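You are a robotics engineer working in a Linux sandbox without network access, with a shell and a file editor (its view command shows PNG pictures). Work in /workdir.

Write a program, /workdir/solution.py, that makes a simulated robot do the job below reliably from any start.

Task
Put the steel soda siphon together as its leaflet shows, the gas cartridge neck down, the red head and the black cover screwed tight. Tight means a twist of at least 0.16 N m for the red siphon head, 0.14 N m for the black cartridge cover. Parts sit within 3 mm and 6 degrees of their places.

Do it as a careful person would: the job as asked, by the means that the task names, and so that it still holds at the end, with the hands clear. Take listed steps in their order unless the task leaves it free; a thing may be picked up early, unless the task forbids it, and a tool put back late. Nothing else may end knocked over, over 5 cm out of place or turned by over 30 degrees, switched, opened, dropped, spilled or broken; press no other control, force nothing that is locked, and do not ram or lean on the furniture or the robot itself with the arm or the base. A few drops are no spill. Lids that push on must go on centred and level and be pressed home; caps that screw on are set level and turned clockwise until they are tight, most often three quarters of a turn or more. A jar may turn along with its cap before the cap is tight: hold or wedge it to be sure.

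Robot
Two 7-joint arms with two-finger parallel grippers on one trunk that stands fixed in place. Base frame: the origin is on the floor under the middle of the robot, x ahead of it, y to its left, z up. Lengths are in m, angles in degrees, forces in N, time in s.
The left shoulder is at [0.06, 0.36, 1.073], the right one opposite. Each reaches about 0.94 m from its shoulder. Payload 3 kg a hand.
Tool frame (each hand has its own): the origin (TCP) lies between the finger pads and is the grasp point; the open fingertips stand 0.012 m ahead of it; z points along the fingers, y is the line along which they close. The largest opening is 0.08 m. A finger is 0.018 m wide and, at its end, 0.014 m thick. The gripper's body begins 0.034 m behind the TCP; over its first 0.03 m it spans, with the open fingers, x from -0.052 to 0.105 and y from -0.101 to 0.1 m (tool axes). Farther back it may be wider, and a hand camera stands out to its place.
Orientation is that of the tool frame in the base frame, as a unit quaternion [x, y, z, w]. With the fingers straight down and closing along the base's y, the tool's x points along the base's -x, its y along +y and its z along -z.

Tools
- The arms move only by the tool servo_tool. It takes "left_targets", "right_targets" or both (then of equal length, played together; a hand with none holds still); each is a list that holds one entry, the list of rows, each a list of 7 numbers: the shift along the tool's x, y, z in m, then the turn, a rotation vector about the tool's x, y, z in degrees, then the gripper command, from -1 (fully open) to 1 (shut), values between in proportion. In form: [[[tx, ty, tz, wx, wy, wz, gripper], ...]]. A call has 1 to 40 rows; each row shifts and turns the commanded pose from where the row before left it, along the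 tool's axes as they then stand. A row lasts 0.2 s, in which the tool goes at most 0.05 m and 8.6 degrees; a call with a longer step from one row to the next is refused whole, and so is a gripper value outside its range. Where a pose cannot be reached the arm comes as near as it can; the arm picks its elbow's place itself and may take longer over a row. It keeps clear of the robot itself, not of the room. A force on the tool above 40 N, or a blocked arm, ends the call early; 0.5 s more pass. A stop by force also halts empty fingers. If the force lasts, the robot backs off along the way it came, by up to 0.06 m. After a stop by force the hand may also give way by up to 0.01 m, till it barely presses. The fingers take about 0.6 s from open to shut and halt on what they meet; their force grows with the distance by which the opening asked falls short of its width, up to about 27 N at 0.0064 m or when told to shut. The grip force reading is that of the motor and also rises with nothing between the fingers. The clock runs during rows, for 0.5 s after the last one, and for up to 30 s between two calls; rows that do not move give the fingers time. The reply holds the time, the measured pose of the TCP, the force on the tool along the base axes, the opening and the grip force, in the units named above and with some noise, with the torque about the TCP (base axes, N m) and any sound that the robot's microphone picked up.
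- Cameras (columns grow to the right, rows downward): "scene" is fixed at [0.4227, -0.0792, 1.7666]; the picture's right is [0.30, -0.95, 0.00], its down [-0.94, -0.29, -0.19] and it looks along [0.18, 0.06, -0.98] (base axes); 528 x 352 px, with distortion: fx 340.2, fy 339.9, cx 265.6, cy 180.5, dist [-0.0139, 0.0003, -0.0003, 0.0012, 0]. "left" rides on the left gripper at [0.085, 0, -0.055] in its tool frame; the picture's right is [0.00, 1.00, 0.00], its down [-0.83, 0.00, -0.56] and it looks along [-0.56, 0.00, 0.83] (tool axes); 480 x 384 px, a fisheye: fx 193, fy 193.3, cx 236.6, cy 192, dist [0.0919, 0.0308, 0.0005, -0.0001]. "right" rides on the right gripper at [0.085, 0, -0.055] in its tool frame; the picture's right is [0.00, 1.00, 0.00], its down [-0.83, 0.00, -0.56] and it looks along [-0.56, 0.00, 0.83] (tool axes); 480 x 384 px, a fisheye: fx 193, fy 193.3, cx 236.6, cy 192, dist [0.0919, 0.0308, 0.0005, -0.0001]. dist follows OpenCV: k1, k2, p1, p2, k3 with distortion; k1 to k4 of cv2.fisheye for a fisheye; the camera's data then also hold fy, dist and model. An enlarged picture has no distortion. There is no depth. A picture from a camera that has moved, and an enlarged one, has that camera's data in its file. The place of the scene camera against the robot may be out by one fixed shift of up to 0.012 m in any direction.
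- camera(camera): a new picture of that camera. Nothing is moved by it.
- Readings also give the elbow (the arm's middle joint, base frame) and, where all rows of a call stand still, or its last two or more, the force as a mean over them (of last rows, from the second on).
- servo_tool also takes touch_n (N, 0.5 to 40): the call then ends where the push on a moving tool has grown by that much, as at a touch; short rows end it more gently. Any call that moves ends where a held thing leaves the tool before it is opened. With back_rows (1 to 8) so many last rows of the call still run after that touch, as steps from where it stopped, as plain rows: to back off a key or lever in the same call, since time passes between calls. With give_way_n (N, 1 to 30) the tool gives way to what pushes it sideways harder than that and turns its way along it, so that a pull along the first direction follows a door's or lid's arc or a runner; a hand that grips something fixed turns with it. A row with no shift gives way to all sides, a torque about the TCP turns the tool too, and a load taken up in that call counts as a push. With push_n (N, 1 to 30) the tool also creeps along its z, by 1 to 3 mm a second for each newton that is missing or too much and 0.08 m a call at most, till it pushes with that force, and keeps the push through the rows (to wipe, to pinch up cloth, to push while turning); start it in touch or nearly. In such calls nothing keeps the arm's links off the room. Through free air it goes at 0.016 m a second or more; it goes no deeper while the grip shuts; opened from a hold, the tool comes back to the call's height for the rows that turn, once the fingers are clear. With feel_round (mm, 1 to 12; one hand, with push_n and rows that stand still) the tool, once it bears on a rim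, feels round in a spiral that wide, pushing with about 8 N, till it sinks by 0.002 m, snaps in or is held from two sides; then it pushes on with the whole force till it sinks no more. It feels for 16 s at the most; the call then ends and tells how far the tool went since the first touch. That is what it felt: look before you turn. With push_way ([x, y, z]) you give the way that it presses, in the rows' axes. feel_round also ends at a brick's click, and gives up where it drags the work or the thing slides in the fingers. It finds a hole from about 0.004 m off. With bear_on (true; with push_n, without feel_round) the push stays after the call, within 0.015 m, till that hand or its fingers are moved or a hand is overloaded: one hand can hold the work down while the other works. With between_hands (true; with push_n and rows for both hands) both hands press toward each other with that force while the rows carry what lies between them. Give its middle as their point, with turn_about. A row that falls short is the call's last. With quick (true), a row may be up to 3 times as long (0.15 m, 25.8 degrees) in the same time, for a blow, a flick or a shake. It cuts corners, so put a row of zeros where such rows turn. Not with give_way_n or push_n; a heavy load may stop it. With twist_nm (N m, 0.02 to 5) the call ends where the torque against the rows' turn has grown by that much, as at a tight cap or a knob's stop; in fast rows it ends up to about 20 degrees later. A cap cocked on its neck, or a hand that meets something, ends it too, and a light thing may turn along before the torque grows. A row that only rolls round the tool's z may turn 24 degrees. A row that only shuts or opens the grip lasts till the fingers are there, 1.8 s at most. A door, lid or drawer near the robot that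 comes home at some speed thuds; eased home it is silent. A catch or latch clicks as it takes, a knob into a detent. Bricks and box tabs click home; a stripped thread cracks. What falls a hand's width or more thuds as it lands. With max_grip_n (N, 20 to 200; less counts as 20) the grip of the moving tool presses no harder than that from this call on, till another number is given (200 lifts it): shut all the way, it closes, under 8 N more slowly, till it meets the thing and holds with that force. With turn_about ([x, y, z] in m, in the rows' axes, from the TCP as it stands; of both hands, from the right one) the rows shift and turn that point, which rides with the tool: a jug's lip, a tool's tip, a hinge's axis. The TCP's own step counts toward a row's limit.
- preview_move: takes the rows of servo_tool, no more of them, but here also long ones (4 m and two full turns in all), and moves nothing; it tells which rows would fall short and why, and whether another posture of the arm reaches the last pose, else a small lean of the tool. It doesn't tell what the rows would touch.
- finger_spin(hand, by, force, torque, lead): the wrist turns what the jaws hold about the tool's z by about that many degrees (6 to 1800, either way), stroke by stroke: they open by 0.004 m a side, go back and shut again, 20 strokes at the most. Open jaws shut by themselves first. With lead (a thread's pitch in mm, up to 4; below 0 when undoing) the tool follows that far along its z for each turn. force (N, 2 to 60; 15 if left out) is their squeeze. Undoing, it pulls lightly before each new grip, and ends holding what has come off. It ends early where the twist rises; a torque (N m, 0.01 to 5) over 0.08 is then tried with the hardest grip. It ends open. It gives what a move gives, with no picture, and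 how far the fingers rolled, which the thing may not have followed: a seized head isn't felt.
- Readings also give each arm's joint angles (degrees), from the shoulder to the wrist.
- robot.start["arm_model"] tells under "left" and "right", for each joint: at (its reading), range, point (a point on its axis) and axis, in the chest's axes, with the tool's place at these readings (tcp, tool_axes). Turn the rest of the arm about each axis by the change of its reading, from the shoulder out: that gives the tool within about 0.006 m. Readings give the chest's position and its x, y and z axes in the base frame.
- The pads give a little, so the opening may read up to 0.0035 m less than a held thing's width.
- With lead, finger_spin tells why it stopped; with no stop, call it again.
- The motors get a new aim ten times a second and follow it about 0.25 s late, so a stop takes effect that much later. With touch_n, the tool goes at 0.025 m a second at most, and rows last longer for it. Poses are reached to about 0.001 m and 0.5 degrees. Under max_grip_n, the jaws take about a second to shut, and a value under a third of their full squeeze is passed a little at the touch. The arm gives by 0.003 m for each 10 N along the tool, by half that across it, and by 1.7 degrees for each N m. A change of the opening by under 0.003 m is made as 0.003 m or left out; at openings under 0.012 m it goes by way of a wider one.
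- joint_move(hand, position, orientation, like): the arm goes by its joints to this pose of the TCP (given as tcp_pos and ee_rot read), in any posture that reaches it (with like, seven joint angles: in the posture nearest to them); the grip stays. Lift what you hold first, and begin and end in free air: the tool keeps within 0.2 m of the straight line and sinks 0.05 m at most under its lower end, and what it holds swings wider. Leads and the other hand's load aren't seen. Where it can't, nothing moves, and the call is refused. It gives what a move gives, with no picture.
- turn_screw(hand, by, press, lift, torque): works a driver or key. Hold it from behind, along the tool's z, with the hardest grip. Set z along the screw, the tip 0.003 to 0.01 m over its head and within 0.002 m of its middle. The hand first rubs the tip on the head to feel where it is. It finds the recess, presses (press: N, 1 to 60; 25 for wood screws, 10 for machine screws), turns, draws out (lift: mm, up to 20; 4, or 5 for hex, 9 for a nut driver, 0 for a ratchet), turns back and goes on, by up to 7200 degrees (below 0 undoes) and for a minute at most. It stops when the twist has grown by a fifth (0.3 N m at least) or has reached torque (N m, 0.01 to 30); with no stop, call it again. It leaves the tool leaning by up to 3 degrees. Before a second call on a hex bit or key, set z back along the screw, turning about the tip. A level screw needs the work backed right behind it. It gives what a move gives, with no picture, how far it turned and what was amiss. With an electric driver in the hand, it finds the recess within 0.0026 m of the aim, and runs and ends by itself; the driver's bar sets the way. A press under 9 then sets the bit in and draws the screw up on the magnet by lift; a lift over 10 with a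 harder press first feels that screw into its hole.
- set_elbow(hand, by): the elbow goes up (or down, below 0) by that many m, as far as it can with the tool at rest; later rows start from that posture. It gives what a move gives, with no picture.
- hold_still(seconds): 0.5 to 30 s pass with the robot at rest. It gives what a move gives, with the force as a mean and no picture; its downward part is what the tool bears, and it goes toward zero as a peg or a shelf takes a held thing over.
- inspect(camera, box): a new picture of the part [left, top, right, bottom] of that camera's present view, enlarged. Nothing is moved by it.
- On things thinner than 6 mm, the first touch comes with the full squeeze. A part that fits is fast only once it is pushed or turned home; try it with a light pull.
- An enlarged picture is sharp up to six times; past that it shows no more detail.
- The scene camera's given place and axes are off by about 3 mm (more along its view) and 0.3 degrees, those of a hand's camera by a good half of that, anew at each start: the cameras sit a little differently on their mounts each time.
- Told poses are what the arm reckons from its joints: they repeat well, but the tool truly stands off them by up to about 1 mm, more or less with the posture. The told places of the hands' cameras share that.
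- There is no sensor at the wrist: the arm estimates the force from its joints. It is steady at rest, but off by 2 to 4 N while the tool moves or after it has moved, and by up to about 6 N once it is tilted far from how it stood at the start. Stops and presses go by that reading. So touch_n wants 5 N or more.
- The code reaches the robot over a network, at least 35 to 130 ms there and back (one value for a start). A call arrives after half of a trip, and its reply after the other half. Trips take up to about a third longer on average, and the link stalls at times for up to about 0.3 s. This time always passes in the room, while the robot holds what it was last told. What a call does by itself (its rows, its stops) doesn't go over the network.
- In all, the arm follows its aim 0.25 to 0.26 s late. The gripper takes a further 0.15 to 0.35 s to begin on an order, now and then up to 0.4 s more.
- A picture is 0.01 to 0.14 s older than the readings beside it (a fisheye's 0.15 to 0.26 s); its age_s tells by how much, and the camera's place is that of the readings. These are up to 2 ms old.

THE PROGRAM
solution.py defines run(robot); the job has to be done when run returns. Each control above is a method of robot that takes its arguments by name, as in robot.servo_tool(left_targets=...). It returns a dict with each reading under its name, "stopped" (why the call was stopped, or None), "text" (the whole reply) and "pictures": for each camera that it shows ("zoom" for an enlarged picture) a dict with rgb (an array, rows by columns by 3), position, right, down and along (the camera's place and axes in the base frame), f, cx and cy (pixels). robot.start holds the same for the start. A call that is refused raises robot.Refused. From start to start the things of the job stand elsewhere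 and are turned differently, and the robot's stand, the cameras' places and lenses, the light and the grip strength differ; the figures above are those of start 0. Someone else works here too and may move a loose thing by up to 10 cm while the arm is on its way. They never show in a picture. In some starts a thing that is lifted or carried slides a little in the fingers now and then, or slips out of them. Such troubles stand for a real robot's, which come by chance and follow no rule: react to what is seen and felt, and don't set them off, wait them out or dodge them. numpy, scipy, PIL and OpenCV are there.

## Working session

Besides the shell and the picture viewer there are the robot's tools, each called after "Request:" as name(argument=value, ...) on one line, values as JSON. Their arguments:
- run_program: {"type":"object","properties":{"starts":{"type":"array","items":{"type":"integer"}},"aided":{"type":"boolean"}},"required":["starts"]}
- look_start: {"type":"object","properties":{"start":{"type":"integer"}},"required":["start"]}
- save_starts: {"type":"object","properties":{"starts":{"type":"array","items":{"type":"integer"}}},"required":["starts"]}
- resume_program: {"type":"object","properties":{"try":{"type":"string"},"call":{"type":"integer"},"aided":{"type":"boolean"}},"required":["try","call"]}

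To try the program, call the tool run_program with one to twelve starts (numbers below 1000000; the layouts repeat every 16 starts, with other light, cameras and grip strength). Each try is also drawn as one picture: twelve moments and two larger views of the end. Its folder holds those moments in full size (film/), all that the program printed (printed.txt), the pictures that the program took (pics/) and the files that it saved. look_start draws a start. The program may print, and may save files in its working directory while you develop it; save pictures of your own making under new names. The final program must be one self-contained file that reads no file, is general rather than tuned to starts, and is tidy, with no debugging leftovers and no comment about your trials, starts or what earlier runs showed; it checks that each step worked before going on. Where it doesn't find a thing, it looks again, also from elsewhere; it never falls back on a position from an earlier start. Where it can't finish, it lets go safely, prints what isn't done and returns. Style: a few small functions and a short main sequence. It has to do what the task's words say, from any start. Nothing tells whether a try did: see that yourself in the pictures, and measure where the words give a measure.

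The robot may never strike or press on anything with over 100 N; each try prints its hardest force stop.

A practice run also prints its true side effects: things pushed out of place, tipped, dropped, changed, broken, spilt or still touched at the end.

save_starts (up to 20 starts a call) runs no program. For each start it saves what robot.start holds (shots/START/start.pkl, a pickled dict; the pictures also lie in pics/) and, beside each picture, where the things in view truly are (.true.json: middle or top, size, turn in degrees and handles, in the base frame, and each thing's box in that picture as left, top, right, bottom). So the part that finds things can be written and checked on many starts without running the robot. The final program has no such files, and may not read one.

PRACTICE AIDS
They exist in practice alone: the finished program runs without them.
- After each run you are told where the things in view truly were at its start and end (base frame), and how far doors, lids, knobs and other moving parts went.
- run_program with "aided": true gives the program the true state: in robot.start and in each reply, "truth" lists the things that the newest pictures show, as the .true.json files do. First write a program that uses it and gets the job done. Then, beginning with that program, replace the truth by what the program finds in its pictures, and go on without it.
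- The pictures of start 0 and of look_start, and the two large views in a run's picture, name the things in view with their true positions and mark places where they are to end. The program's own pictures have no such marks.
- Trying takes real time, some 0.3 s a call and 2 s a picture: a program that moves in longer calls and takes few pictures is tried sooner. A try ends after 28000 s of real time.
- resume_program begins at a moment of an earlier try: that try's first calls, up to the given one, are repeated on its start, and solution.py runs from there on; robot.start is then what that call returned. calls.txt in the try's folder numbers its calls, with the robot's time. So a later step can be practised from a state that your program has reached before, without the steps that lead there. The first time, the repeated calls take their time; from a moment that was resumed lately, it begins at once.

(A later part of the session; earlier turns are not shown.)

```bash
cd /workdir; cat src/h_job.py
```

```text
# ---------------------------------------------------------------- the job

Lookout = namedtuple("Lookout", "arm q view")
LOOKOUTS = (0.45, 0.86, 0.2), (0.82, 0.48, 0.25), (0.42, 0.7, 0.18), (0.86, 0.56, 0.3)   # ahead, ahead, aside
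PUSH = 24        # the force with which a part is pressed down while it is turned
THREAD = 1100    # a little more than the three turns that the head and the cover take


class Job:
    """The robot's work: looking, moving and the steps of the leaflet."""

    def __init__(self, robot):
        self.robot = robot
        self.arms = left, right = Arm(robot, "left"), Arm(robot, "right")
        left.other, right.other = right, left
        self.world = World(self.arms)
        self.to_do, self.surveys = list(ORDER), 0
        self.turned = 0   # how far the part that was set last has been turned

    # moving about

    def rise(self, arm):
        high = lifted(arm.pose, arm.spheres(), self.world.ceiling())
        if high[2, 3] - arm.pose[2, 3] > 0.01:
            arm.move(high, speed=0.08)

    def travel(self, arm, q):
        """Takes the arm up and over everything on the table to the posture q."""
        self.rise(arm)
        layer = Block(shift(0.9, 0, 0), (0.44, 0.6, self.world.ceiling() - 0.01))
        arm.travel(q, [layer, self.world.clutter, *arm.other.blocks(arm.other.q)])

    def park(self, arm):
        if arm.away_from(arm.rest):
            self.travel(arm, arm.rest)

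    def approach(self, visit):
        """Brings the open hand to where it looks at the thing."""
        self.park(visit.arm.other)
        self.travel(visit.arm, visit.path[0])
        visit.arm.jaws(opening(visit.held.width))
        visit.arm.move(visit.way[2], speed=0.08)
        return visit.arm

    # looking

    def lookout(self, arm, x, y):
        eye, aim = np.array([x, 0.03 - y * arm.chain.inward, 1.14]), (0.71, 0.03 - 0.05 * arm.chain.inward, TABLE)
        poses = frame(eye, aim - eye) @ spins(20) @ turn(Y, 14) @ shift(-CAMERA[:3, 3])
        poses = lifted(poses, arm.spheres(), self.world.ceiling() + 0.02)
        room = [TOP, self.world.clutter, *arm.other.blocks(arm.other.q)]
        paths, costs = arm.chain.follow(poses[:, None], arm.spheres(), room)
        if costs.min() < np.inf:
            self.travel(arm, paths[costs.argmin(), 0])
        if not arm.held:
            arm.jaws(0.08)
        arm.read(self.robot.hold_still(seconds=0.5))
        return Lookout(arm, arm.q, View(self.robot.camera(camera=arm.name)["pictures"][arm.name], arm.offset, arm.gap))

    def peer(self, lookouts, points, known):
        """An enlarged picture of the points from the one of these lookouts where least is in the way."""
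        arm, q, _ = min(lookouts, key=lambda at: at.view.hidden(points, known).mean() + 0.15 * at.arm.away_from(at.q))
        if arm.away_from(q):
            self.travel(arm, q)
        return arm.look(points, 0.02)

    def find(self, survey, lookouts, part, known):
        """The first of the survey's candidates that enlarged pictures bear out."""
        marks = CAPPED if part is FLASK and HEAD in self.world.mounted else part.marks
        for pose in survey.candidates(part, marks):
            if part is HOLDER:
                return pose
            things = self.world.group(part, pose)
            views = [self.peer(lookouts[k::2], outline(things[:1]), known) for k in (0, 1)]
            pose, support = settle(views, things, 5, known)
            print("  find", part.name, lying(pose), pose[:2, 3], round(support, 2))  #DEV
            if support > 0.5:
                return pose

    def survey(self):
        """Finds the flask, the holder and the loose parts, each time from other lookouts."""
        world, held = self.world, [arm.held.part for arm in self.arms if arm.held]
        arms = sorted(self.arms, key=lambda arm: abs(arm.pose[1, 3]))
        *ahead, aside = LOOKOUTS[self.surveys % len(LOOKOUTS)]
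        lookouts = [self.lookout(arm, max(x, 0.6) if arm.held else x, aside) for x in ahead for arm in arms]
        self.surveys += 1
        survey, known = Survey([at.view for at in lookouts], [at.arm.load(at.view.tool) for at in lookouts]), []
        for part in (HOLDER, SLEEVE, TUBE, FLASK, HEAD, COVER, VALVE, GASKET, CARTRIDGE):
            if part not in (HOLDER, FLASK, *self.to_do) or part in held:
                continue
            if (pose := self.find(survey, lookouts, part, known)) is not None:
                world.places[part] = pose
                if part in world.mounted:   # it has not stayed on the siphon
                    world.mounted.remove(part)
                    world.high = 0
                known += world.group(part, pose)
                survey.strike(known if part not in (HOLDER, SLEEVE, TUBE) else [])
            elif part in (HOLDER, FLASK):
                raise Trouble(f"the {part.name} is not to be seen")
        world.clutter = Clutter(survey)
        surveyed(self, survey)  #DEV

    def see_load(self, arm):
        """Looks how the part sits in the hand."""
        view = arm.look(outline(arm.load(arm.pose)), 0.008)
        part, pose, width = arm.held
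        squeezed = view.tool @ np.diag([1, (arm.gap + 0.0007) / width if part is GASKET else 1, 1, 1])
        guesses = [(0 * X, 2, 0.3), (0 * X, 3, 4), (0 * X, 7, 12)] + [(0.011 * way, 4, 5) for way in (X, -X, UP, -UP)]
        fits = [fit(view, [Thing(part, squeezed @ shift(slid) @ pose)], view.tool, (slide, 0.4, slide, 0.5, swing, 0.5))
                for slid, slide, swing in guesses]
        (seen,), support = next(found for found in fits if found[1] > max(other[1] for other in fits) - 0.04)
        print("  load", np.round([f[1] for f in fits], 2), round(angle(seen.pose[:3, 2], (view.tool @ pose)[:3, 2]), 1), (middle(seen) - middle(arm.load(view.tool)[0])) @ view.tool[:3, :3] * 1000)  #DEV
        if support < (0.38 if part is GASKET else 0.45) or not arm.spans(width):
            raise Trouble(f"the {part.name} does not sit in the hand as it should")
        x, _, z, origin = (inverse(view.tool) @ seen.pose)[:3].T
        arm.held = Hold(part, frame(origin, z, x), width)

    def summit(self):
        """The siphon without the cartridge, which may lean a little, and its uppermost stretch."""
        siphon = [thing for thing in self.world.siphon() if thing.part is not CARTRIDGE]
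        top, depth = outline(siphon)[:, 2].max() - TABLE, 0.05 if VALVE in self.world.mounted else 0.035
        return siphon, rod(top - depth, top, 0.018)._replace(pose=siphon[0].pose @ shift(0, 0, top - depth / 2))

    def vantage(self, arm):
        """The nearest pose from which the camera looks past its load at the top of the siphon."""
        world, summit = self.world, self.summit()[1]
        points = np.vstack([apply(summit.pose, 0.012 * spins(20)[:, :3, 0] + summit.half), summit.corners()])
        moves = list(itertools.product(*[np.arange(-0.12, 0.121, 0.04)] * 2, (0, 0.04), (0, 20, 40)))
        poses = np.array([shift(step) @ arm.pose @ turn(Y, np.copysign(tilt, leaning(arm.held))) for *step, tilt in moves])
        costs = 0.1 * arm.chain.follow(poses[:, None], arm.spheres(), world.room(arm, world.things()), arm.q[None])[1]
        costs += np.linalg.norm(moves * np.array([1, 1, 1, 0.003]), axis=1) + world.exposed(poses[:, :3, 3]) / 2
        costs += 0.2 * world.whim * world.chance.random(len(costs))
        for k in np.flatnonzero(costs < np.inf):
            view = View(arm.lens.lens, arm.offset, arm.gap, poses[k])
            ray = summit.pose[:3, 3] - view.eye
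            costs[k] += (3 * view.hidden(points, arm.load(poses[k])).mean() + 4 * (ray @ ray) / max(-ray[2], 0.001)
                         + (angle(ray, view.pose[:3, 2]) / 60) ** 4)
        print("  vantage", np.array(moves[costs.argmin()]), round(costs.min(), 2))  #DEV
        return poses[costs.argmin()] if costs.min() < np.inf else arm.pose

    def see_siphon(self, arm):
        """Looks where the siphon stands, in this arm's own reckoning; returns how far that is from where it was."""
        (siphon, summit), before = self.summit(), self.world.places[FLASK]
        view = arm.look(summit.corners(), 0.01)
        others = arm.load(view.tool) + self.world.siphon()[len(siphon):]
        seen, support = fit(view, siphon, summit.pose, (4, 4, 0.7, 0.01, 0.01, 0.01), others)
        print("  siphon", round(support, 2), (seen[0].pose - siphon[0].pose)[:3, 3] * 1000)  #DEV
        if support < 0.3:
            raise Trouble("the siphon is not where it was")
        self.world.places[FLASK] = shift(*(arm.pose @ inverse(view.tool) @ seen[0].pose)[:2, 3], TABLE)
        return (self.world.places[FLASK] - before)[:3, 3]

    # taking and setting down

    def grip(self, arm, part, width):
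        arm.jaws(0, max_grip_n=20 if part is GASKET else 200)
        print("  gap", arm.gap, arm.reply[arm.name + "_gripper_force"])  #DEV
        if not arm.spans(width):
            raise Trouble(f"the fingers did not close on the {part.name}")

    def reach(self, arm, pose):
        """Feels its way from the look to a grasp pose."""
        arm.move(pose @ shift(0, 0, -0.035), pose, speed=0.025, touch_n=8)
        if np.linalg.norm(arm.pose[:3, 3] - pose[:3, 3]) > 0.004:
            raise Trouble("the fingers met something on the way")

    def take(self, visit):
        """Goes to a resting thing, looks at it closely and grips it."""
        arm, part, pose = self.approach(visit), visit.held.part, visit.way[3]
        if part in self.world.mounted or part is FLASK:
            pose = shift(self.see_siphon(arm)) @ pose
        elif part is not HOLDER:
            thing = Thing(part, self.world.places.pop(part))
            view = arm.look(outline([thing]))
            seen, support = settle([view], [thing], 4, self.world.things())
            print("  close", round(support, 2), (seen - thing.pose)[:3, 3] * 1000)  #DEV
            if support < 0.45 or seen[:3, 2] @ thing.pose[:3, 2] < 0:
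                raise Trouble(f"the {part.name} is not where it was")
            pose = shift(arm.pose[:3, 3] - view.tool[:3, 3]) @ seen @ inverse(thing.pose) @ pose
        self.reach(arm, pose)
        self.grip(arm, part, visit.held.width)
        return arm

    def pick(self, visit):
        arm = self.take(visit)
        arm.held = visit.held
        arm.move(shift(0.02 * UP) @ arm.pose, speed=0.04)
        arm.move(*self.world.getaway(arm), speed=0.07)
        self.see_load(arm)
        return arm

    def lower(self, arm, pose):
        """Feels its way down to just below the pose; returns how far above it the hand has stopped."""
        start = arm.pose[2, 3] - pose[2, 3]
        for height in np.linspace(start, -0.004, int(start / 0.06) + 2)[1:]:
            arm.move(shift(height * UP) @ pose, speed=0.02, touch_n=7)
            if arm.stopped:
                break
        return arm.pose[2, 3] - pose[2, 3]

    def release(self, arm, width):
        arm.jaws(opening(width))
        arm.held = None
        arm.move(arm.pose @ shift(0, 0, -BACK), speed=0.05)

    def put_down(self, arm):
        """Lays the held part on the table, if it can where it is easily taken up again."""
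        part, options = arm.held.part, []
        for visit, rest in self.world.rests(arm, arm.held):
            onward = self.world.direct(rest)
            options.append((visit.cost + (onward.cost if onward else 20), visit, rest))
            if cheapest(options)[0] < 0.4 * len(options):
                break
        if not options:
            raise Trouble(f"no room to lay the {part.name} down")
        _, visit, rest = cheapest(options)
        print("  put down", middle(rest), rest.pose[:3, 2], round(_, 2))  #DEV
        self.travel(arm, visit.path[-1])
        arm.move(shift(0.025 * UP) @ visit.way[3], speed=0.06)
        self.lower(arm, arm.aligned(rest.pose))
        self.release(arm, arm.held.width)
        self.world.places[part] = rest.pose

    def shove(self, mover, tracks):
        """Carries the flask or the holder low over the table along one of the tracks; tells whether it could."""
        world = self.world
        if not (plan := world.carry(mover, tracks)):
            return False
        visit, track = plan
        print("shove", mover.name, visit.arm.name, round(leaning(visit.held)), track[1], track[2], round(visit.cost, 2))  #DEV
        arm = self.take(visit)
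        start = arm.pose
        try:
            arm.move(*[shift(point) @ start for point in track], speed=0.04)
        finally:
            step = (arm.pose - start)[:3, 3] * [1, 1, 0]
            world.places[mover] = shift(step) @ world.places[mover]
            world.borrowed += step * (mover is HOLDER)
            if arm.spans(visit.held.width):
                self.lower(arm, shift(step) @ start)
        self.release(arm, visit.held.width)
        return True

    def put_back(self):
        """Returns the holder to its place, if it had to make room."""
        world = self.world
        if np.linalg.norm(world.borrowed) > 0.03:
            self.shove(HOLDER, world.tracks(HOLDER, -np.outer([1, 0.85, 0.7], world.borrowed)))

    def fetch(self, part):
        """Takes the part in a grasp in which it can be mounted; for that it may have to move things about first."""
        world = self.world
        if world.awkward(world.places[FLASK][:3, 3]) > 2.5:
            self.shove(FLASK, world.shoves(FLASK))
        for _ in range(7):
            thing = Thing(part, world.places[part])
            if visit := world.direct(thing):
                print("fetch", part.name, visit.arm.name, "lean", round(leaning(visit.held)), round(visit.cost, 2))  #DEV
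                return self.pick(visit)
            if not (visit := world.aside(thing)) and any(
                    self.shove(mover, world.shoves(mover, hope)) for hope in (True, False) for mover in (FLASK, HOLDER)):
                continue
            if not (visit := visit or world.aside(*world.neighbours(thing))):
                break
            print("aside", visit.held.part.name, visit.arm.name, round(leaning(visit.held)), visit.held.width, round(visit.cost, 2))  #DEV
            self.put_down(self.pick(visit))
        raise Trouble(f"no way to take the {part.name}")

    # the leaflet's steps

    def place(self, arm):
        """Sets the held part on the siphon."""
        part, world = arm.held.part, self.world
        if not (mountable(arm.held) and (visit := world.delivery(arm, arm.held, arm.q))):
            self.put_down(arm)
            raise Trouble(f"the {part.name} has to be taken afresh")
        self.park(arm.other)
        self.travel(arm, visit.path[-1])
        start = arm.pose
        arm.move(self.vantage(arm), speed=0.08)
        self.see_siphon(arm)
        above = outline(world.siphon())[:, 2].max() - TABLE - part.seat + 0.012
        arm.move(start, speed=0.08)
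        arm.move(arm.aligned(shift(above * UP) @ world.seat(part).pose), speed=0.05)
        self.see_load(arm)
        pose = arm.aligned(world.seat(part).pose)
        arm.move(shift((above - 0.005) * UP) @ pose, speed=0.02)
        high = self.lower(arm, shift(part.drop * UP) @ pose)
        print("  set at", round(high * 1000, 1), (arm.pose - pose)[:2, 3] * 1000, bool(arm.stopped))  #DEV
        if not -0.003 - part.drop < high < part.play - part.drop + 0.002:
            raise Trouble(f"the {part.name} does not go in")
        self.release(arm, part.width)
        world.mounted.append(part)
        world.high, self.turned = max(high, 0), 0

    def over(self, part):
        """Brings a hand straight over the part on the siphon."""
        top = Thing(part, shift(part.drop * UP) @ self.world.siphon()[-1].pose)
        visits = self.world.visits(self.arms, [(0, grasp(part, 0)._replace(part=None))], top, self.world.things(part))
        if not visits:
            raise Trouble(f"the {part.name} is out of reach")
        return self.approach(min(visits, key=lambda visit: visit.cost + np.abs(visit.path[0] - visit.arm.q).max() / 150))

    def plumb(self, arm, height):
        """The pose with the tool straight down over the siphon, at this height over the table."""
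        return frame(self.world.places[FLASK][:3, 3] + height * UP, -UP, arm.pose[:3, 0])

    def see_top(self, arm):
        """Looks where the part that was set last stands, and how high; tells whether it sits level."""
        world = self.world
        part, pose = thing = world.siphon()[-1]
        view = arm.look(apply(pose, np.outer([max(part.length - 0.04, 0), part.length], UP)), part.radius + 0.01)
        (seen,), support = fit(view, [thing], shift(middle(thing)), (4, 4, 2.5, 0.7, 0.7, 0.01), world.things(part))
        top = apply(arm.pose @ inverse(view.tool) @ seen.pose, np.array([[0, 0, part.length]]))[0]
        print("  top", round(support, 2), (top - apply(pose, np.array([[0, 0, part.length]]))[0]) * 1000, round(angle(seen.pose[:3, 2], UP), 1), relyaw(self, part))  #DEV
        if support > 0.4:
            world.places[FLASK] = shift(*top[:2], TABLE)
            world.high = float(np.clip(top[2] - part.length - part.seat - TABLE, 0, part.play))
        return support > 0.4

    def pinch(self, arm, part):
        """Goes straight down over the part on the siphon and grips it."""
        height = self.world.high + part.seat + max(part.floor + part.drop + 0.0125, part.length - 0.016)
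        self.reach(arm, self.plumb(arm, height))
        self.world.mounted.pop()   # unless the fingers find it there, it has fallen off
        self.grip(arm, part, part.width)
        self.world.mounted.append(part)

    def unhand(self, arm, part):
        arm.jaws(opening(part.width))
        arm.move(self.plumb(arm, self.world.high + part.seat + part.length + BACK), speed=0.05)

    def centre(self, arm, part):
        """Finds the part on the siphon; one that sits askew is pinched straight from two sides."""
        if self.see_top(arm):
            return
        self.see_siphon(arm)
        for _ in range(2):
            arm.servo([[0, 0, 0, 0, 0, 15 * np.sign(np.subtract(*arm.spare_turn()))]] * 6)
            self.pinch(arm, part)
            self.unhand(arm, part)
        if not self.see_top(arm):
            raise Trouble(f"the {part.name} sits askew")

    def rethread(self, arm, part):
        """Lifts the gripped part, which has slid past the start of its thread, and sets it on again."""
        start = arm.pose
        arm.move(shift((part.play + 0.009) * UP) @ start, speed=0.02)
        self.world.high, self.turned = max(self.lower(arm, start), 0), 0
        print("Not caught, set again at", round(self.world.high * 1000, 1))  #DEV

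    def stroke(self, arm, twist):
        """Turns the gripped part clockwise, pressing down so that the flask stays still; tells whether it met the twist."""
        arm.push(PUSH)
        spare = arm.spare_turn()[0]
        arm.servo([[0, 0, 0, 0, 0, 9]] * int(min(spare - 20, 290) / 9), push_n=PUSH, twist_nm=twist)
        met = "torque grew" in (arm.stopped or "")
        arm.push(1)
        self.turned += spare - arm.spare_turn()[0]
        print("  stroke", round(spare - arm.spare_turn()[0]), round(self.turned), met)  #DEV
        return met

    def screw(self, arm, part):
        """Screws the part tight. The arm's torque reading is rough: it takes three stops in a row, at the thread's end."""
        stops = 0
        for count, twist in enumerate([0.28] * 12 + [part.tight + 0.05] * 5):
            arm.servo([[0, 0, 0, 0, 0, -18]] * int(max(arm.spare_turn()[1] - 25, 18) / 18))
            self.centre(arm, part)
            self.pinch(arm, part)
            if count < 4 and self.turned < 300 and self.world.high < 0.002:
                self.rethread(arm, part)
            else:
                stops = stops + 1 if self.stroke(arm, twist) else 0
            self.unhand(arm, part)
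            if stops >= 3 and self.turned > THREAD:
                return
        raise Trouble(f"the {part.name} does not get tight")

    def press(self, arm, part):
        """Presses the part home with the fingertips, and feels whether it sits at its height."""
        world = self.world
        for _ in range(3):
            self.centre(arm, part)
            home = self.plumb(arm, part.seat + part.length + 0.012)
            arm.move(shift((world.high + 0.012) * UP) @ home, speed=0.05)
            arm.jaws(part.span)
            proud = self.lower(arm, home) > 0.0015
            for force in (15, 28, 30):
                arm.push(force)
                world.high = arm.pose[2, 3] - home[2, 3]
                print("  press", force, round(world.high * 1000, 1), arm.reply[arm.name + "_force"])  #DEV
                if world.high < 0.002 and (force > 15 or not proud):
                    break
            arm.push(1)
            arm.move(shift((world.high + 0.02) * UP) @ home, speed=0.05)
            self.unhand(arm, part)
            if abs(world.high) < 0.0028:
                world.high = 0
                return
            if world.high < 0:
                world.high = 0
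                raise Trouble(f"the {world.mounted.pop().name} is not on the siphon")
        raise Trouble(f"the {part.name} stands {1000 * world.high:.0f} mm too high")

    def mount(self):
        """The next step of the leaflet."""
        world, part, holding = self.world, self.to_do[0], [arm for arm in self.arms if arm.held]
        if holding or part in world.places:
            self.place(holding[0] if holding else self.fetch(part))
            checkpoint(self, "set " + part.name)  #DEV
        elif part not in world.mounted:   # not on the table: it may have dropped into its place
            world.mounted.append(part)
        arm = self.over(part)
        if part.tight:
            self.screw(arm, part)
        self.press(arm, part)
        self.to_do.pop(0)

    # trouble

    def steady(self, arm):
        """After a step that went wrong: sees what the hand still holds, and takes it clear."""
        arm.read(self.robot.hold_still(seconds=0.5))
        if arm.held and not arm.spans(arm.held.width):
            arm.held = None
        if not arm.held and arm.pose[2, 3] < self.world.ceiling() + 0.02:
            arm.jaws(min(arm.gap + 0.016, 0.08) if arm.grip > -1 else 0.08)
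            arm.move(arm.pose @ shift(0, 0, -0.04), speed=0.04, touch_n=15)
        self.rise(arm)

    def persist(self, step):
        """Does a step; where it goes wrong, looks over the table again and tries in another way."""
        for attempt in range(8):
            self.world.whim = 0.5 * attempt
            try:
                if attempt:
                    for arm in self.arms:
                        self.steady(arm)
                    self.survey()
                for arm in self.arms:
                    if arm.held and (attempt % 3 == 0 or arm.held.part is not self.to_do[0]):
                        self.put_down(arm)
                return step()
            except Exception as trouble:
                print("Trouble:", last := trouble)
                backtrace(trouble)  #DEV
        raise Trouble(last)

    def prepare(self):
        """Finds everything, and stands the flask where there is room to work."""
        if not self.surveys:
            for arm in self.arms:
                arm.calibrate()
            self.survey()
        for part in ORDER:
            if part not in self.world.places:
                raise Trouble(f"the {part.name} is not to be seen")
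        self.shove(FLASK, self.world.shoves(FLASK))

    def leave(self):
        """Lays down what the hands still hold and takes them clear."""
        for arm, step in itertools.product(self.arms, (self.steady, self.put_down, self.park)):
            try:
                if arm.held or step != self.put_down:
                    step(arm)
            except Exception as trouble:
                print(f"Not done: the {arm.name} hand is not clear ({trouble})")
                backtrace(trouble)  #DEV
```

View /workdir/runs/057_start116/film.png

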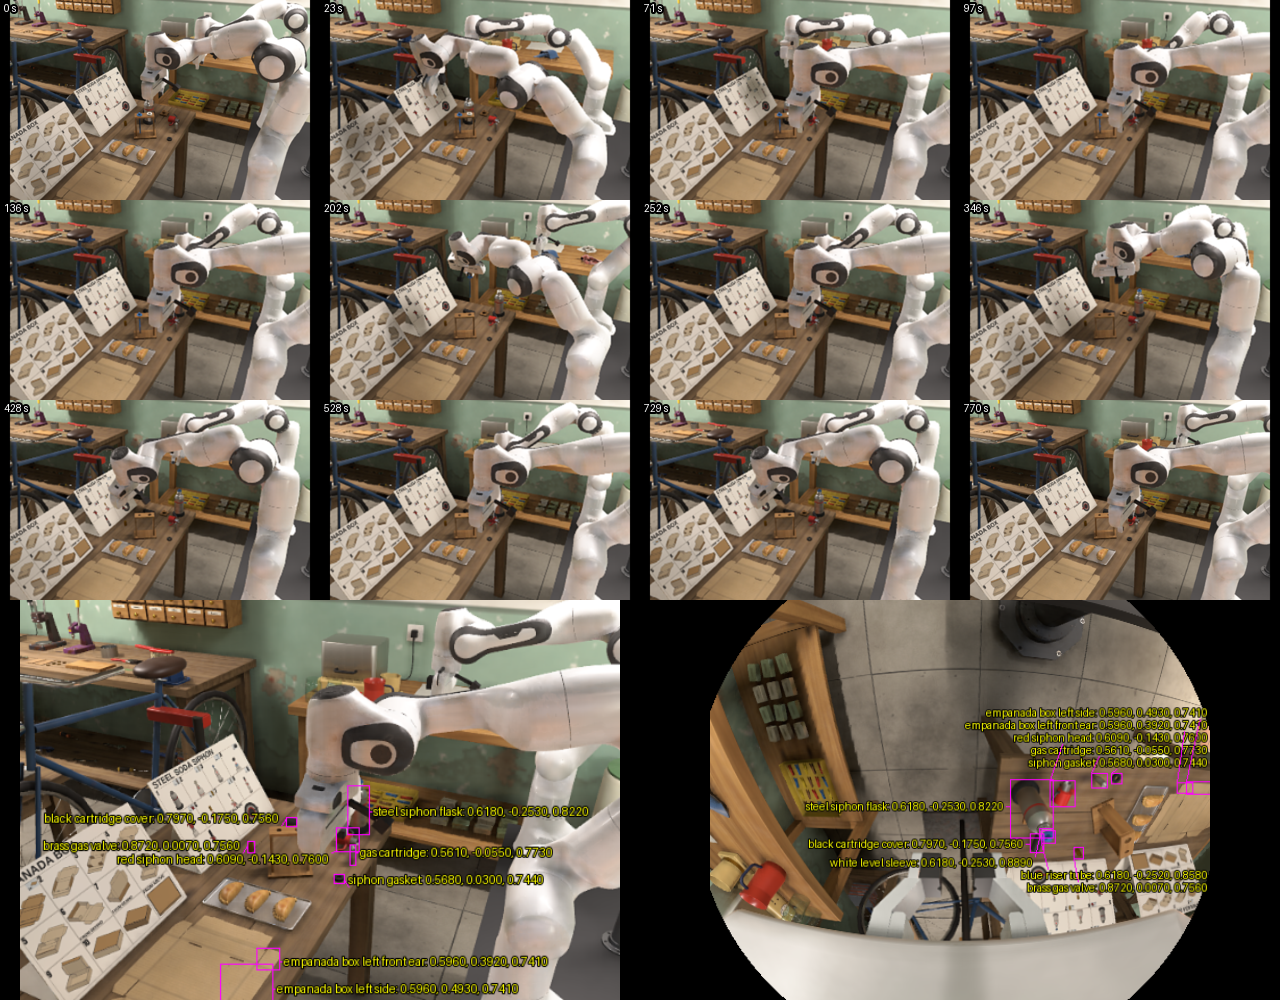

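```bash
cd /workdir; cat src/g_plan.py; wc -l runs/057_start116/calls.txt; ls runs/057_start116/pics | wc -l
```

```text
# ---------------------------------------------------------------- planning

BACK = 0.06                                 # how far before a grasp the hand stops to look
WRIST = np.array([[0, 0, -0.25, 0.075]])
TOP = Block(shift(0.9, 0, TABLE - 0.1), (0.44, 0.7, 0.1))
Visit = namedtuple("Visit", "cost arm held way path")


def opening(width):
    return min(width + 0.018, 0.08)


def grasp(part, lean, depth=0.0035):
    """The hold in which the tool leans that far from the part's axis."""
    half_pad = 0.009 * np.abs(heading(lean)).sum()
    return Hold(part, inverse(shift(0, 0, part.floor + half_pad) @ turn(Y, 180 - lean) @ shift(0, 0, -depth)), part.width)


def grasps(thing):
    """The ways to hold a resting thing, each with a cost."""
    part, depths = thing.part, (0.0035, 0.007) if lying(thing.pose) else (0.0035,)
    found = [(200 * (depth - 0.0035) + 0.005 * max(lean - 30, 0) + 0.02 * (lean + 90) * (part is GASKET),
              grasp(part, lean, depth)) for lean in range(-90, 91, 15) for depth in depths]
    flip = shift(0, 0, part.length + 0.005 * (part is SLEEVE)) @ turn(Y, 180)
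    other_end = [(cost + 0.2, held._replace(pose=held.pose @ flip)) for cost, held in found]
    return other_end if thing.pose[2, 2] < -0.7 else found + other_end * (part is COVER and lying(thing.pose))


def makeshifts(thing):
    """Holds that serve only to move a lying part: the tube by its stem, a short part by its two ends."""
    part = thing.part
    if part is TUBE:
        return [(10 * down, Hold(part, grasp(part, side * lean, 0.007).pose @ shift(0, 0, down), 0.007))
                for down in (0.04, 0.07, 0.1) for side in (1, -1) for lean in (75, 90, 105, 120, 135)]
    ends = turn(X, 90) @ shift(0, 0, -part.length / 2)
    return [(200 * (depth - 0.0035), Hold(part, shift(0, 0, depth) @ turn(UP, side) @ turn(Y, lean) @ ends, part.length))
            for depth in (0.0035, 0.007, 0.0095) for side in (0, 180) for lean in range(0, 180, 36)]


def leaning(held):
    return np.degrees(np.arctan2(-held.pose[0, 2], -held.pose[2, 2]))


def mountable(held):
    """Whether the camera sees both the part's slant and the siphon when the part is brought to it in this grasp."""
    return held.width == held.part.width and -98 < leaning(held) < 68 and abs(leaning(held) + 58) > 8


def rolls(thing):
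    """The thing's pose turned about its own axis, in the ways that fingers can follow."""
    if not lying(thing.pose):
        return thing.pose @ spins(180 if thing.part is HOLDER else 15)
    level = frame(thing.pose[:3, 3], thing.pose[:3, 2], UP)
    return level @ np.array([turn(UP, half + roll) for half in (0, 180) for roll in (-16, -8, 0, 8, 16)])


def lifted(poses, spheres, ceiling):
    """The tool poses, raised till hand and wrist are clear above the ceiling."""
    balls = carried(poses, np.vstack([spheres, WRIST]))
    out = poses.copy()
    out[..., 2, 3] += np.maximum(ceiling + 0.025 - (balls[..., 2] - balls[..., 3]).min(-1), 0)
    return out


def approaches(poses, skew, held, ceiling):
    """For each grasp pose: the way that the empty hand comes down to it and that the loaded hand goes up."""
    poses[:, :3, :3] = turn(UP, skew)[:3, :3] @ poses[:, :3, :3]
    gap, hover = opening(held.width), poses @ shift(0, 0, -BACK)
    empty = lifted(hover, hand_spheres(gap), ceiling)
    loaded = lifted(poses, hand_spheres(gap, held), ceiling) if held.part in ORDER else hover
    return np.stack([empty, (empty + hover) / 2, hover, poses, (poses + loaded) / 2, loaded], 1)


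def swept(visit):
    """Spheres round the hand and the arm, at each pose of a visit."""
    hand = carried(visit.way, hand_spheres(opening(visit.held.width)))
    return np.concatenate([hand, visit.arm.chain.spheres(visit.path)], 1)


def distinct(visits):
    """The first of the visits for each arm and hold."""
    found = {}
    for visit in visits:
        found.setdefault((visit.arm, id(visit.held)), visit)
    return found.values()


def cheapest(options):
    return min(options, key=lambda option: option[0], default=None)


class World:
    """What is known of the table, and the plans that follow from it."""

    def __init__(self, arms):
        self.arms = arms
        self.places = {}     # the poses of the flask, the holder and the loose parts
        self.mounted = []    # the parts on the flask
        self.high = 0.0      # how far the last of them still stands over its place
        self.borrowed = np.zeros(3)   # how far the holder has been moved out of the way
        self.chance, self.whim = np.random.default_rng(0), 0.0   # after a mishap, plans vary by this much cost
        self.clutter = Block(shift(1.1, 0, 0.8), (0.2, 1, 0.25))   # till it is seen: all that may stand at the back

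    def group(self, part, pose, mounted=None):
        """The thing at that pose, with all that is mounted on it."""
        riders = (self.mounted if mounted is None else mounted) if part is FLASK else []
        return [Thing(part, pose)] + [Thing(rider, pose @ shift(0, 0, rider.seat + self.high * (rider is riders[-1])))
                                      for rider in riders]

    def siphon(self):
        return self.group(FLASK, self.places[FLASK])

    def things(self, *but):
        return [thing for place in self.places.items() for thing in self.group(*place) if thing.part not in but]

    def seat(self, part):
        return Thing(part, self.places[FLASK] @ shift(0, 0, part.seat))

    def ceiling(self):
        return max([0.91] + [block.corners()[:, 2].max() for block in hull(self.things())])

    def room(self, arm, things):
        return [TOP, self.clutter, *hull(things, 0.004), *arm.other.blocks(arm.other.rest)]

    def visits(self, arms, holds, thing, obstacles, skew=0):
        """All the ways for these arms to come to the thing with one of these grasps, cheapest first."""
        poses, ceiling, found = rolls(thing), self.ceiling(), []
        ways = np.vstack([approaches(poses @ inverse(held.pose), skew, held, ceiling) for cost, held in holds])
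        for arm in arms:
            paths, costs = arm.chain.follow(ways, hand_spheres(opening(holds[0][1].width)), self.room(arm, obstacles))
            costs += np.repeat([cost for cost, held in holds], len(poses)) + 0.6 * (1 + ways[:, 3, 2, 2])
            costs += self.whim * self.chance.random(len(costs))
            found += [Visit(costs[k], arm, holds[k // len(poses)][1], ways[k], paths[k])
                      for k in np.flatnonzero(costs < np.inf)]
        return sorted(found, key=lambda visit: visit.cost)

    def picks(self, thing, obstacles=None):
        """The ways to take a thing. Where need be, the jaws come askew to a lying one and turn it as they shut."""
        obstacles = self.things(thing.part) if obstacles is None else obstacles
        most = 0 if not lying(thing.pose) else 12 if thing.part is HEAD else 24
        ways = [(grasps, skew) for skew in (0, 12, -12, 24, -24) if abs(skew) <= most]
        if lying(thing.pose) and thing.part not in (HEAD, COVER):
            ways += [(makeshifts, skew) for skew in ((0, 18, -18) if thing.part is TUBE else (0,))]
        for holds, skew in ways:
            if found := self.visits(self.arms, holds(thing), thing, obstacles, skew):
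                break
        return found

    def neighbours(self, thing):
        """The loose parts that may keep the hands from the thing, nearest first."""
        loose = [Thing(part, self.places[part]) for part in ORDER if part in self.places and part is not thing.part]
        gaps = [min(block.distance(outline([thing])).min() for block in hull([other])) for other in loose]
        return [loose[k] for k in np.argsort(gaps) if gaps[k] < 0.08]

    def delivery(self, arm, held, start):
        """The best way to bring a held part from the posture start to its place on the siphon, if there is one."""
        def carrying(visit):
            passed = arm.chain.links(np.linspace(start, visit.path[-1], 9))[2][:, :3, 3]
            return np.abs(visit.path[-1] - start).max() / 200 + 1.5 * self.exposed(passed).mean()

        goal = Thing(held.part, shift((0.003 + held.part.drop) * UP) @ self.seat(held.part).pose)
        return cheapest(visit._replace(cost=visit.cost + carrying(visit))
                        for visit in self.visits([arm], [(0, held)], goal, self.things(held.part)))

    def direct(self, thing):
        """The best way to take the thing such that it can be mounted in that grasp, if there is one."""
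        options = []
        for pick in distinct(self.picks(thing)):
            if options and pick.cost + 0.6 > cheapest(options).cost:
                break
            if mountable(pick.held) and (delivery := self.delivery(pick.arm, pick.held, pick.path[-1])):
                options.append(pick._replace(cost=pick.cost + delivery.cost))
        return cheapest(options)

    def aside(self, *things):
        """A way to take one of the things such that it can be laid down elsewhere, if there is one."""
        picks = (pick for thing in things for pick in distinct(self.picks(thing)))
        return next((pick for pick in picks if any(self.rests(pick.arm, pick.held))), None)

    def getaway(self, arm):
        """The poses through which to lift a load above all things; it stays low while it is near the table's edge."""
        top = lifted(arm.pose, arm.spheres(), self.ceiling())[2, 3] - arm.pose[2, 3]
        steps = [far * heading(yaw) for far in (0.04, 0.08, 0.12, 0.16) for yaw in range(0, 360, 30)]
        detours = [[0 * UP, low * UP, step + high * UP, step + top * UP]
                   for step in steps for low in top * np.array([0, 0.15, 0.3, 0.6]) for high in (low, top)]
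        lines = np.array([[0 * UP] + [top * UP] * 3] + detours)
        passed = np.linspace(lines[:, :-1], lines[:, 1:], 11, axis=2)
        ways = np.tile(arm.pose, (len(lines), 22, 1, 1))
        ways[..., :3, 3] += passed[:, 1:].reshape(len(lines), 22, 3)
        costs = arm.chain.follow(ways, arm.spheres() + [0, 0, 0, 0.006], self.room(arm, self.things())[1:], arm.q[None])[1]
        costs[0] = min(costs[0], 4)   # straight up is known to be clear
        peril = self.peril(middle(arm.load(arm.pose)[0]) + passed)
        costs += 150 * (np.sum(peril.mean(2) * np.linalg.norm(np.diff(lines, axis=1), axis=2), 1) + 0.08 * peril[:, -1, -1])
        print("  getaway", middle(arm.load(arm.pose)[0]), lines[costs.argmin(), 1:].ravel(), round(costs[0], 1), round(costs.min(), 1))  #DEV
        return [shift(point) @ arm.pose for point in lines[costs.argmin(), 1:]]

    def space(self, things, height):
        """For each cell: how far it is from the table's edge and from all that is higher than height."""
        taken = ~self.clutter.table | (self.clutter.heights > height)
        for block in hull(things):
            if block.corners()[:, 2].max() > TABLE + height:
                taken = cv2.fillConvexPoly(np.uint8(taken), cv2.convexHull(np.int32(cells(block.corners())[:, ::-1])), 1) > 0
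        return ndimage.distance_transform_edt(~taken, CELL)

    def exposed(self, points):
        """A cost for places near the table's edge or beyond it."""
        return np.exp(-lookup(self.clutter.inland, points) / 0.06)

    def peril(self, points):
        """How likely a part's fall from these points would end off the table, out of reach or on other things."""
        scatter = 0.02 + 0.25 * (points[..., 2] - TABLE)
        reach = np.min([np.linalg.norm((points - arm.chain.points[0])[..., :2], axis=-1) for arm in self.arms], 0)
        ground = points * [1, 1, 0] + TABLE * UP
        loose = [np.linalg.norm(ground - middle(thing), axis=-1) for thing in self.things(FLASK, HOLDER, *self.mounted)]
        return (0.03 + np.exp(-lookup(self.clutter.inland, points) / scatter) + 0.3 * np.exp((reach - 0.86) / scatter)
                + 0.3 * np.exp(-self.clutter.distance(ground) / 0.02) + sum(0.3 * np.exp(-gap / scatter) for gap in loose))

    def awkward(self, points):
        """A cost for places on the table that the arms reach badly or that lie near its edge."""
        near, far = np.sort([np.linalg.norm((points - arm.chain.points[0])[..., :2], axis=-1) for arm in self.arms], 0)
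        return np.exp((near - 0.76) / 0.01) + np.exp((far - 0.82) / 0.04) + 10 * self.exposed(points)

    def rests(self, arm, held):
        """The visits and poses with which a held part can be laid down, in the roomiest places first."""
        part, others = held.part, self.things(held.part)
        space, tall = self.space(others, 0), self.space(others, 0.05)
        costs = self.awkward(GRID) - 20 * np.minimum(tall, 0.16) - 20 * np.minimum(space, 0.08)
        costs[space < 0.04] = np.inf
        if part in self.places:
            costs[np.linalg.norm(GRID - middle(Thing(part, self.places[part])), axis=2) < 0.02] = np.inf
        for _ in range(8):
            if costs.min() == np.inf:
                return
            spot = GRID.reshape(-1, 3)[costs.argmin()]
            costs[np.linalg.norm(GRID - spot, axis=2) < 0.06] = np.inf
            for stance in [np.eye(4)] * (part not in (TUBE, CARTRIDGE)) + list(filter(lying, part.stances()))[::6]:
                rest = Thing(part, shift(spot) @ stance)
                visit = cheapest(self.visits([arm], [(0, held)], Thing(part, shift(0.002 * UP) @ rest.pose), others))
                if visit and lookup(space, carried(rest.pose, part.spheres())[:, :3]).min() > 0.025:
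                    yield visit, rest

    def wishes(self, part, mover, count, hope):
        """The best ways to take a part were the mover not there, and to take the holder if that blocks them all.

        With hope, a way counts at a price even where the other of the flask and the holder has to be moved as well.
        """
        mounted, other = ORDER[:ORDER.index(part)], FLASK if mover is HOLDER else HOLDER
        later = [Thing(p, self.places[p]) for p in ORDER[len(mounted) + 1:] if p in self.places]
        for wanted in (part, HOLDER):
            if not (picks := self.picks(Thing(wanted, self.places[wanted]), later)):
                return
            spheres = np.array([swept(pick) for pick in picks])
            blocked = crowding(hull(self.group(other, self.places[other], mounted), 0.004), spheres).max(1)
            costs = np.minimum(blocked, 4 * (wanted is part) if hope else 30)
            costs += [pick.cost + 1.5 * (not mountable(pick.held)) for pick in picks]
            best = costs.argsort()[:count]
            yield mounted, costs[best], spheres[best, 1:5]
            if mover is HOLDER or blocked.min() < np.inf or not hope:
                return
            mounted = [*mounted, part]   # the holder has to be put back afterwards

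    def beside(self, mover):
        return self.things(mover, *(self.mounted if mover is FLASK else []))

    def tracks(self, mover, steps):
        """The ways low over the table by which the mover can make these steps, straight or round a corner."""
        discs, others = carried(self.places[mover], mover.spheres()), self.beside(mover)
        if mover is FLASK:
            others.append(Thing(HOLDER, shift(-self.borrowed) @ self.places[HOLDER]))
        tracks = np.array([[0 * step, step * bend, step] for step in steps for bend in (0.5, X, Y)])
        lines = discs[:, :3] + np.vstack([np.linspace(tracks[:, k], tracks[:, k + 1], 15) for k in (0, 1)])[..., None, :]
        gaps = [(lookup(self.space(others, height), lines) - discs[:, 3]).min(-1) for height in (0, 0.044)]
        low, high = [gap.min(0) > np.minimum(gap[0] - 0.002, 0.008) for gap in gaps]
        tracks[..., 2] = np.where(low, 0.012, 0.054)[:, None]
        return tracks[high & (gaps[0][-1] > (0.015 if mover is FLASK else 0.002))]

    def shoves(self, mover, hope=True):
        """The tracks to places for the flask or the holder that leave more room to take the loose parts, best first."""
        parts = [part for part in ORDER if part in self.places][:None if mover is FLASK and hope else 1]
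        wishes = [wish for part in parts for wish in self.wishes(part, mover, 150 if part is parts[0] else 40, hope)]

        @functools.cache
        def hindrance(x, y):
            pose = shift(x, y, 0) @ self.places[mover]
            gaps = [costs + crowding(hull(self.group(mover, pose, mounted), 0.006), spheres).max(1)
                    for mounted, costs, spheres in wishes]
            blocking = sum(min(gap.min(), 12 if hope else 30) for gap in gaps)
            return blocking + self.awkward(pose[:3, 3]) / (1 if mover is FLASK else 4)

        ticks, toil = np.arange(-0.4, 0.41, 0.02), 1.5 if mover is FLASK else 15
        steps = [(x, y, 0) for x in ticks for y in ticks if 0.01 < np.hypot(x, y) < (0.4 if mover is FLASK else 0.2)]
        tracks = self.tracks(mover, np.array(steps))
        costs = np.array([hindrance(*track[-1, :2]) + 1 + toil * length(track) + 3 * (track[0, 2] > 0.02)
                          for track in tracks])
        print("  shoves", mover.name, "now", round(hindrance(0, 0), 1), "best", np.sort(costs)[:1], len(costs))  #DEV
        return [tracks[k] for k in costs.argsort() if costs[k] < hindrance(0, 0)]

    def carry(self, mover, tracks):
        """The first of these tracks that an arm can take the mover along, with the visit for it, if there is one."""
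        handle = self.seat(HEAD) if mover is FLASK and HEAD in self.mounted else Thing(mover, self.places[mover])
        picks = self.picks(handle)[:24] if len(tracks) else []
        for track, pick in itertools.product(tracks[:16], picks):
            passed = np.vstack([np.linspace(a, b, 4) for a, b in zip(track, track[1:])])
            way = [shift(point) @ pick.way[3] for point in passed] + list(shift(*track[-1, :2], 0) @ pick.way[3::-1])
            room, hand = self.room(pick.arm, self.beside(mover)), hand_spheres(opening(pick.held.width))
            if pick.arm.chain.follow(np.array([way]), hand, room, pick.path[3:4])[1][0] < pick.cost + 2:
                return pick, track
623 runs/057_start116/calls.txt
338
```

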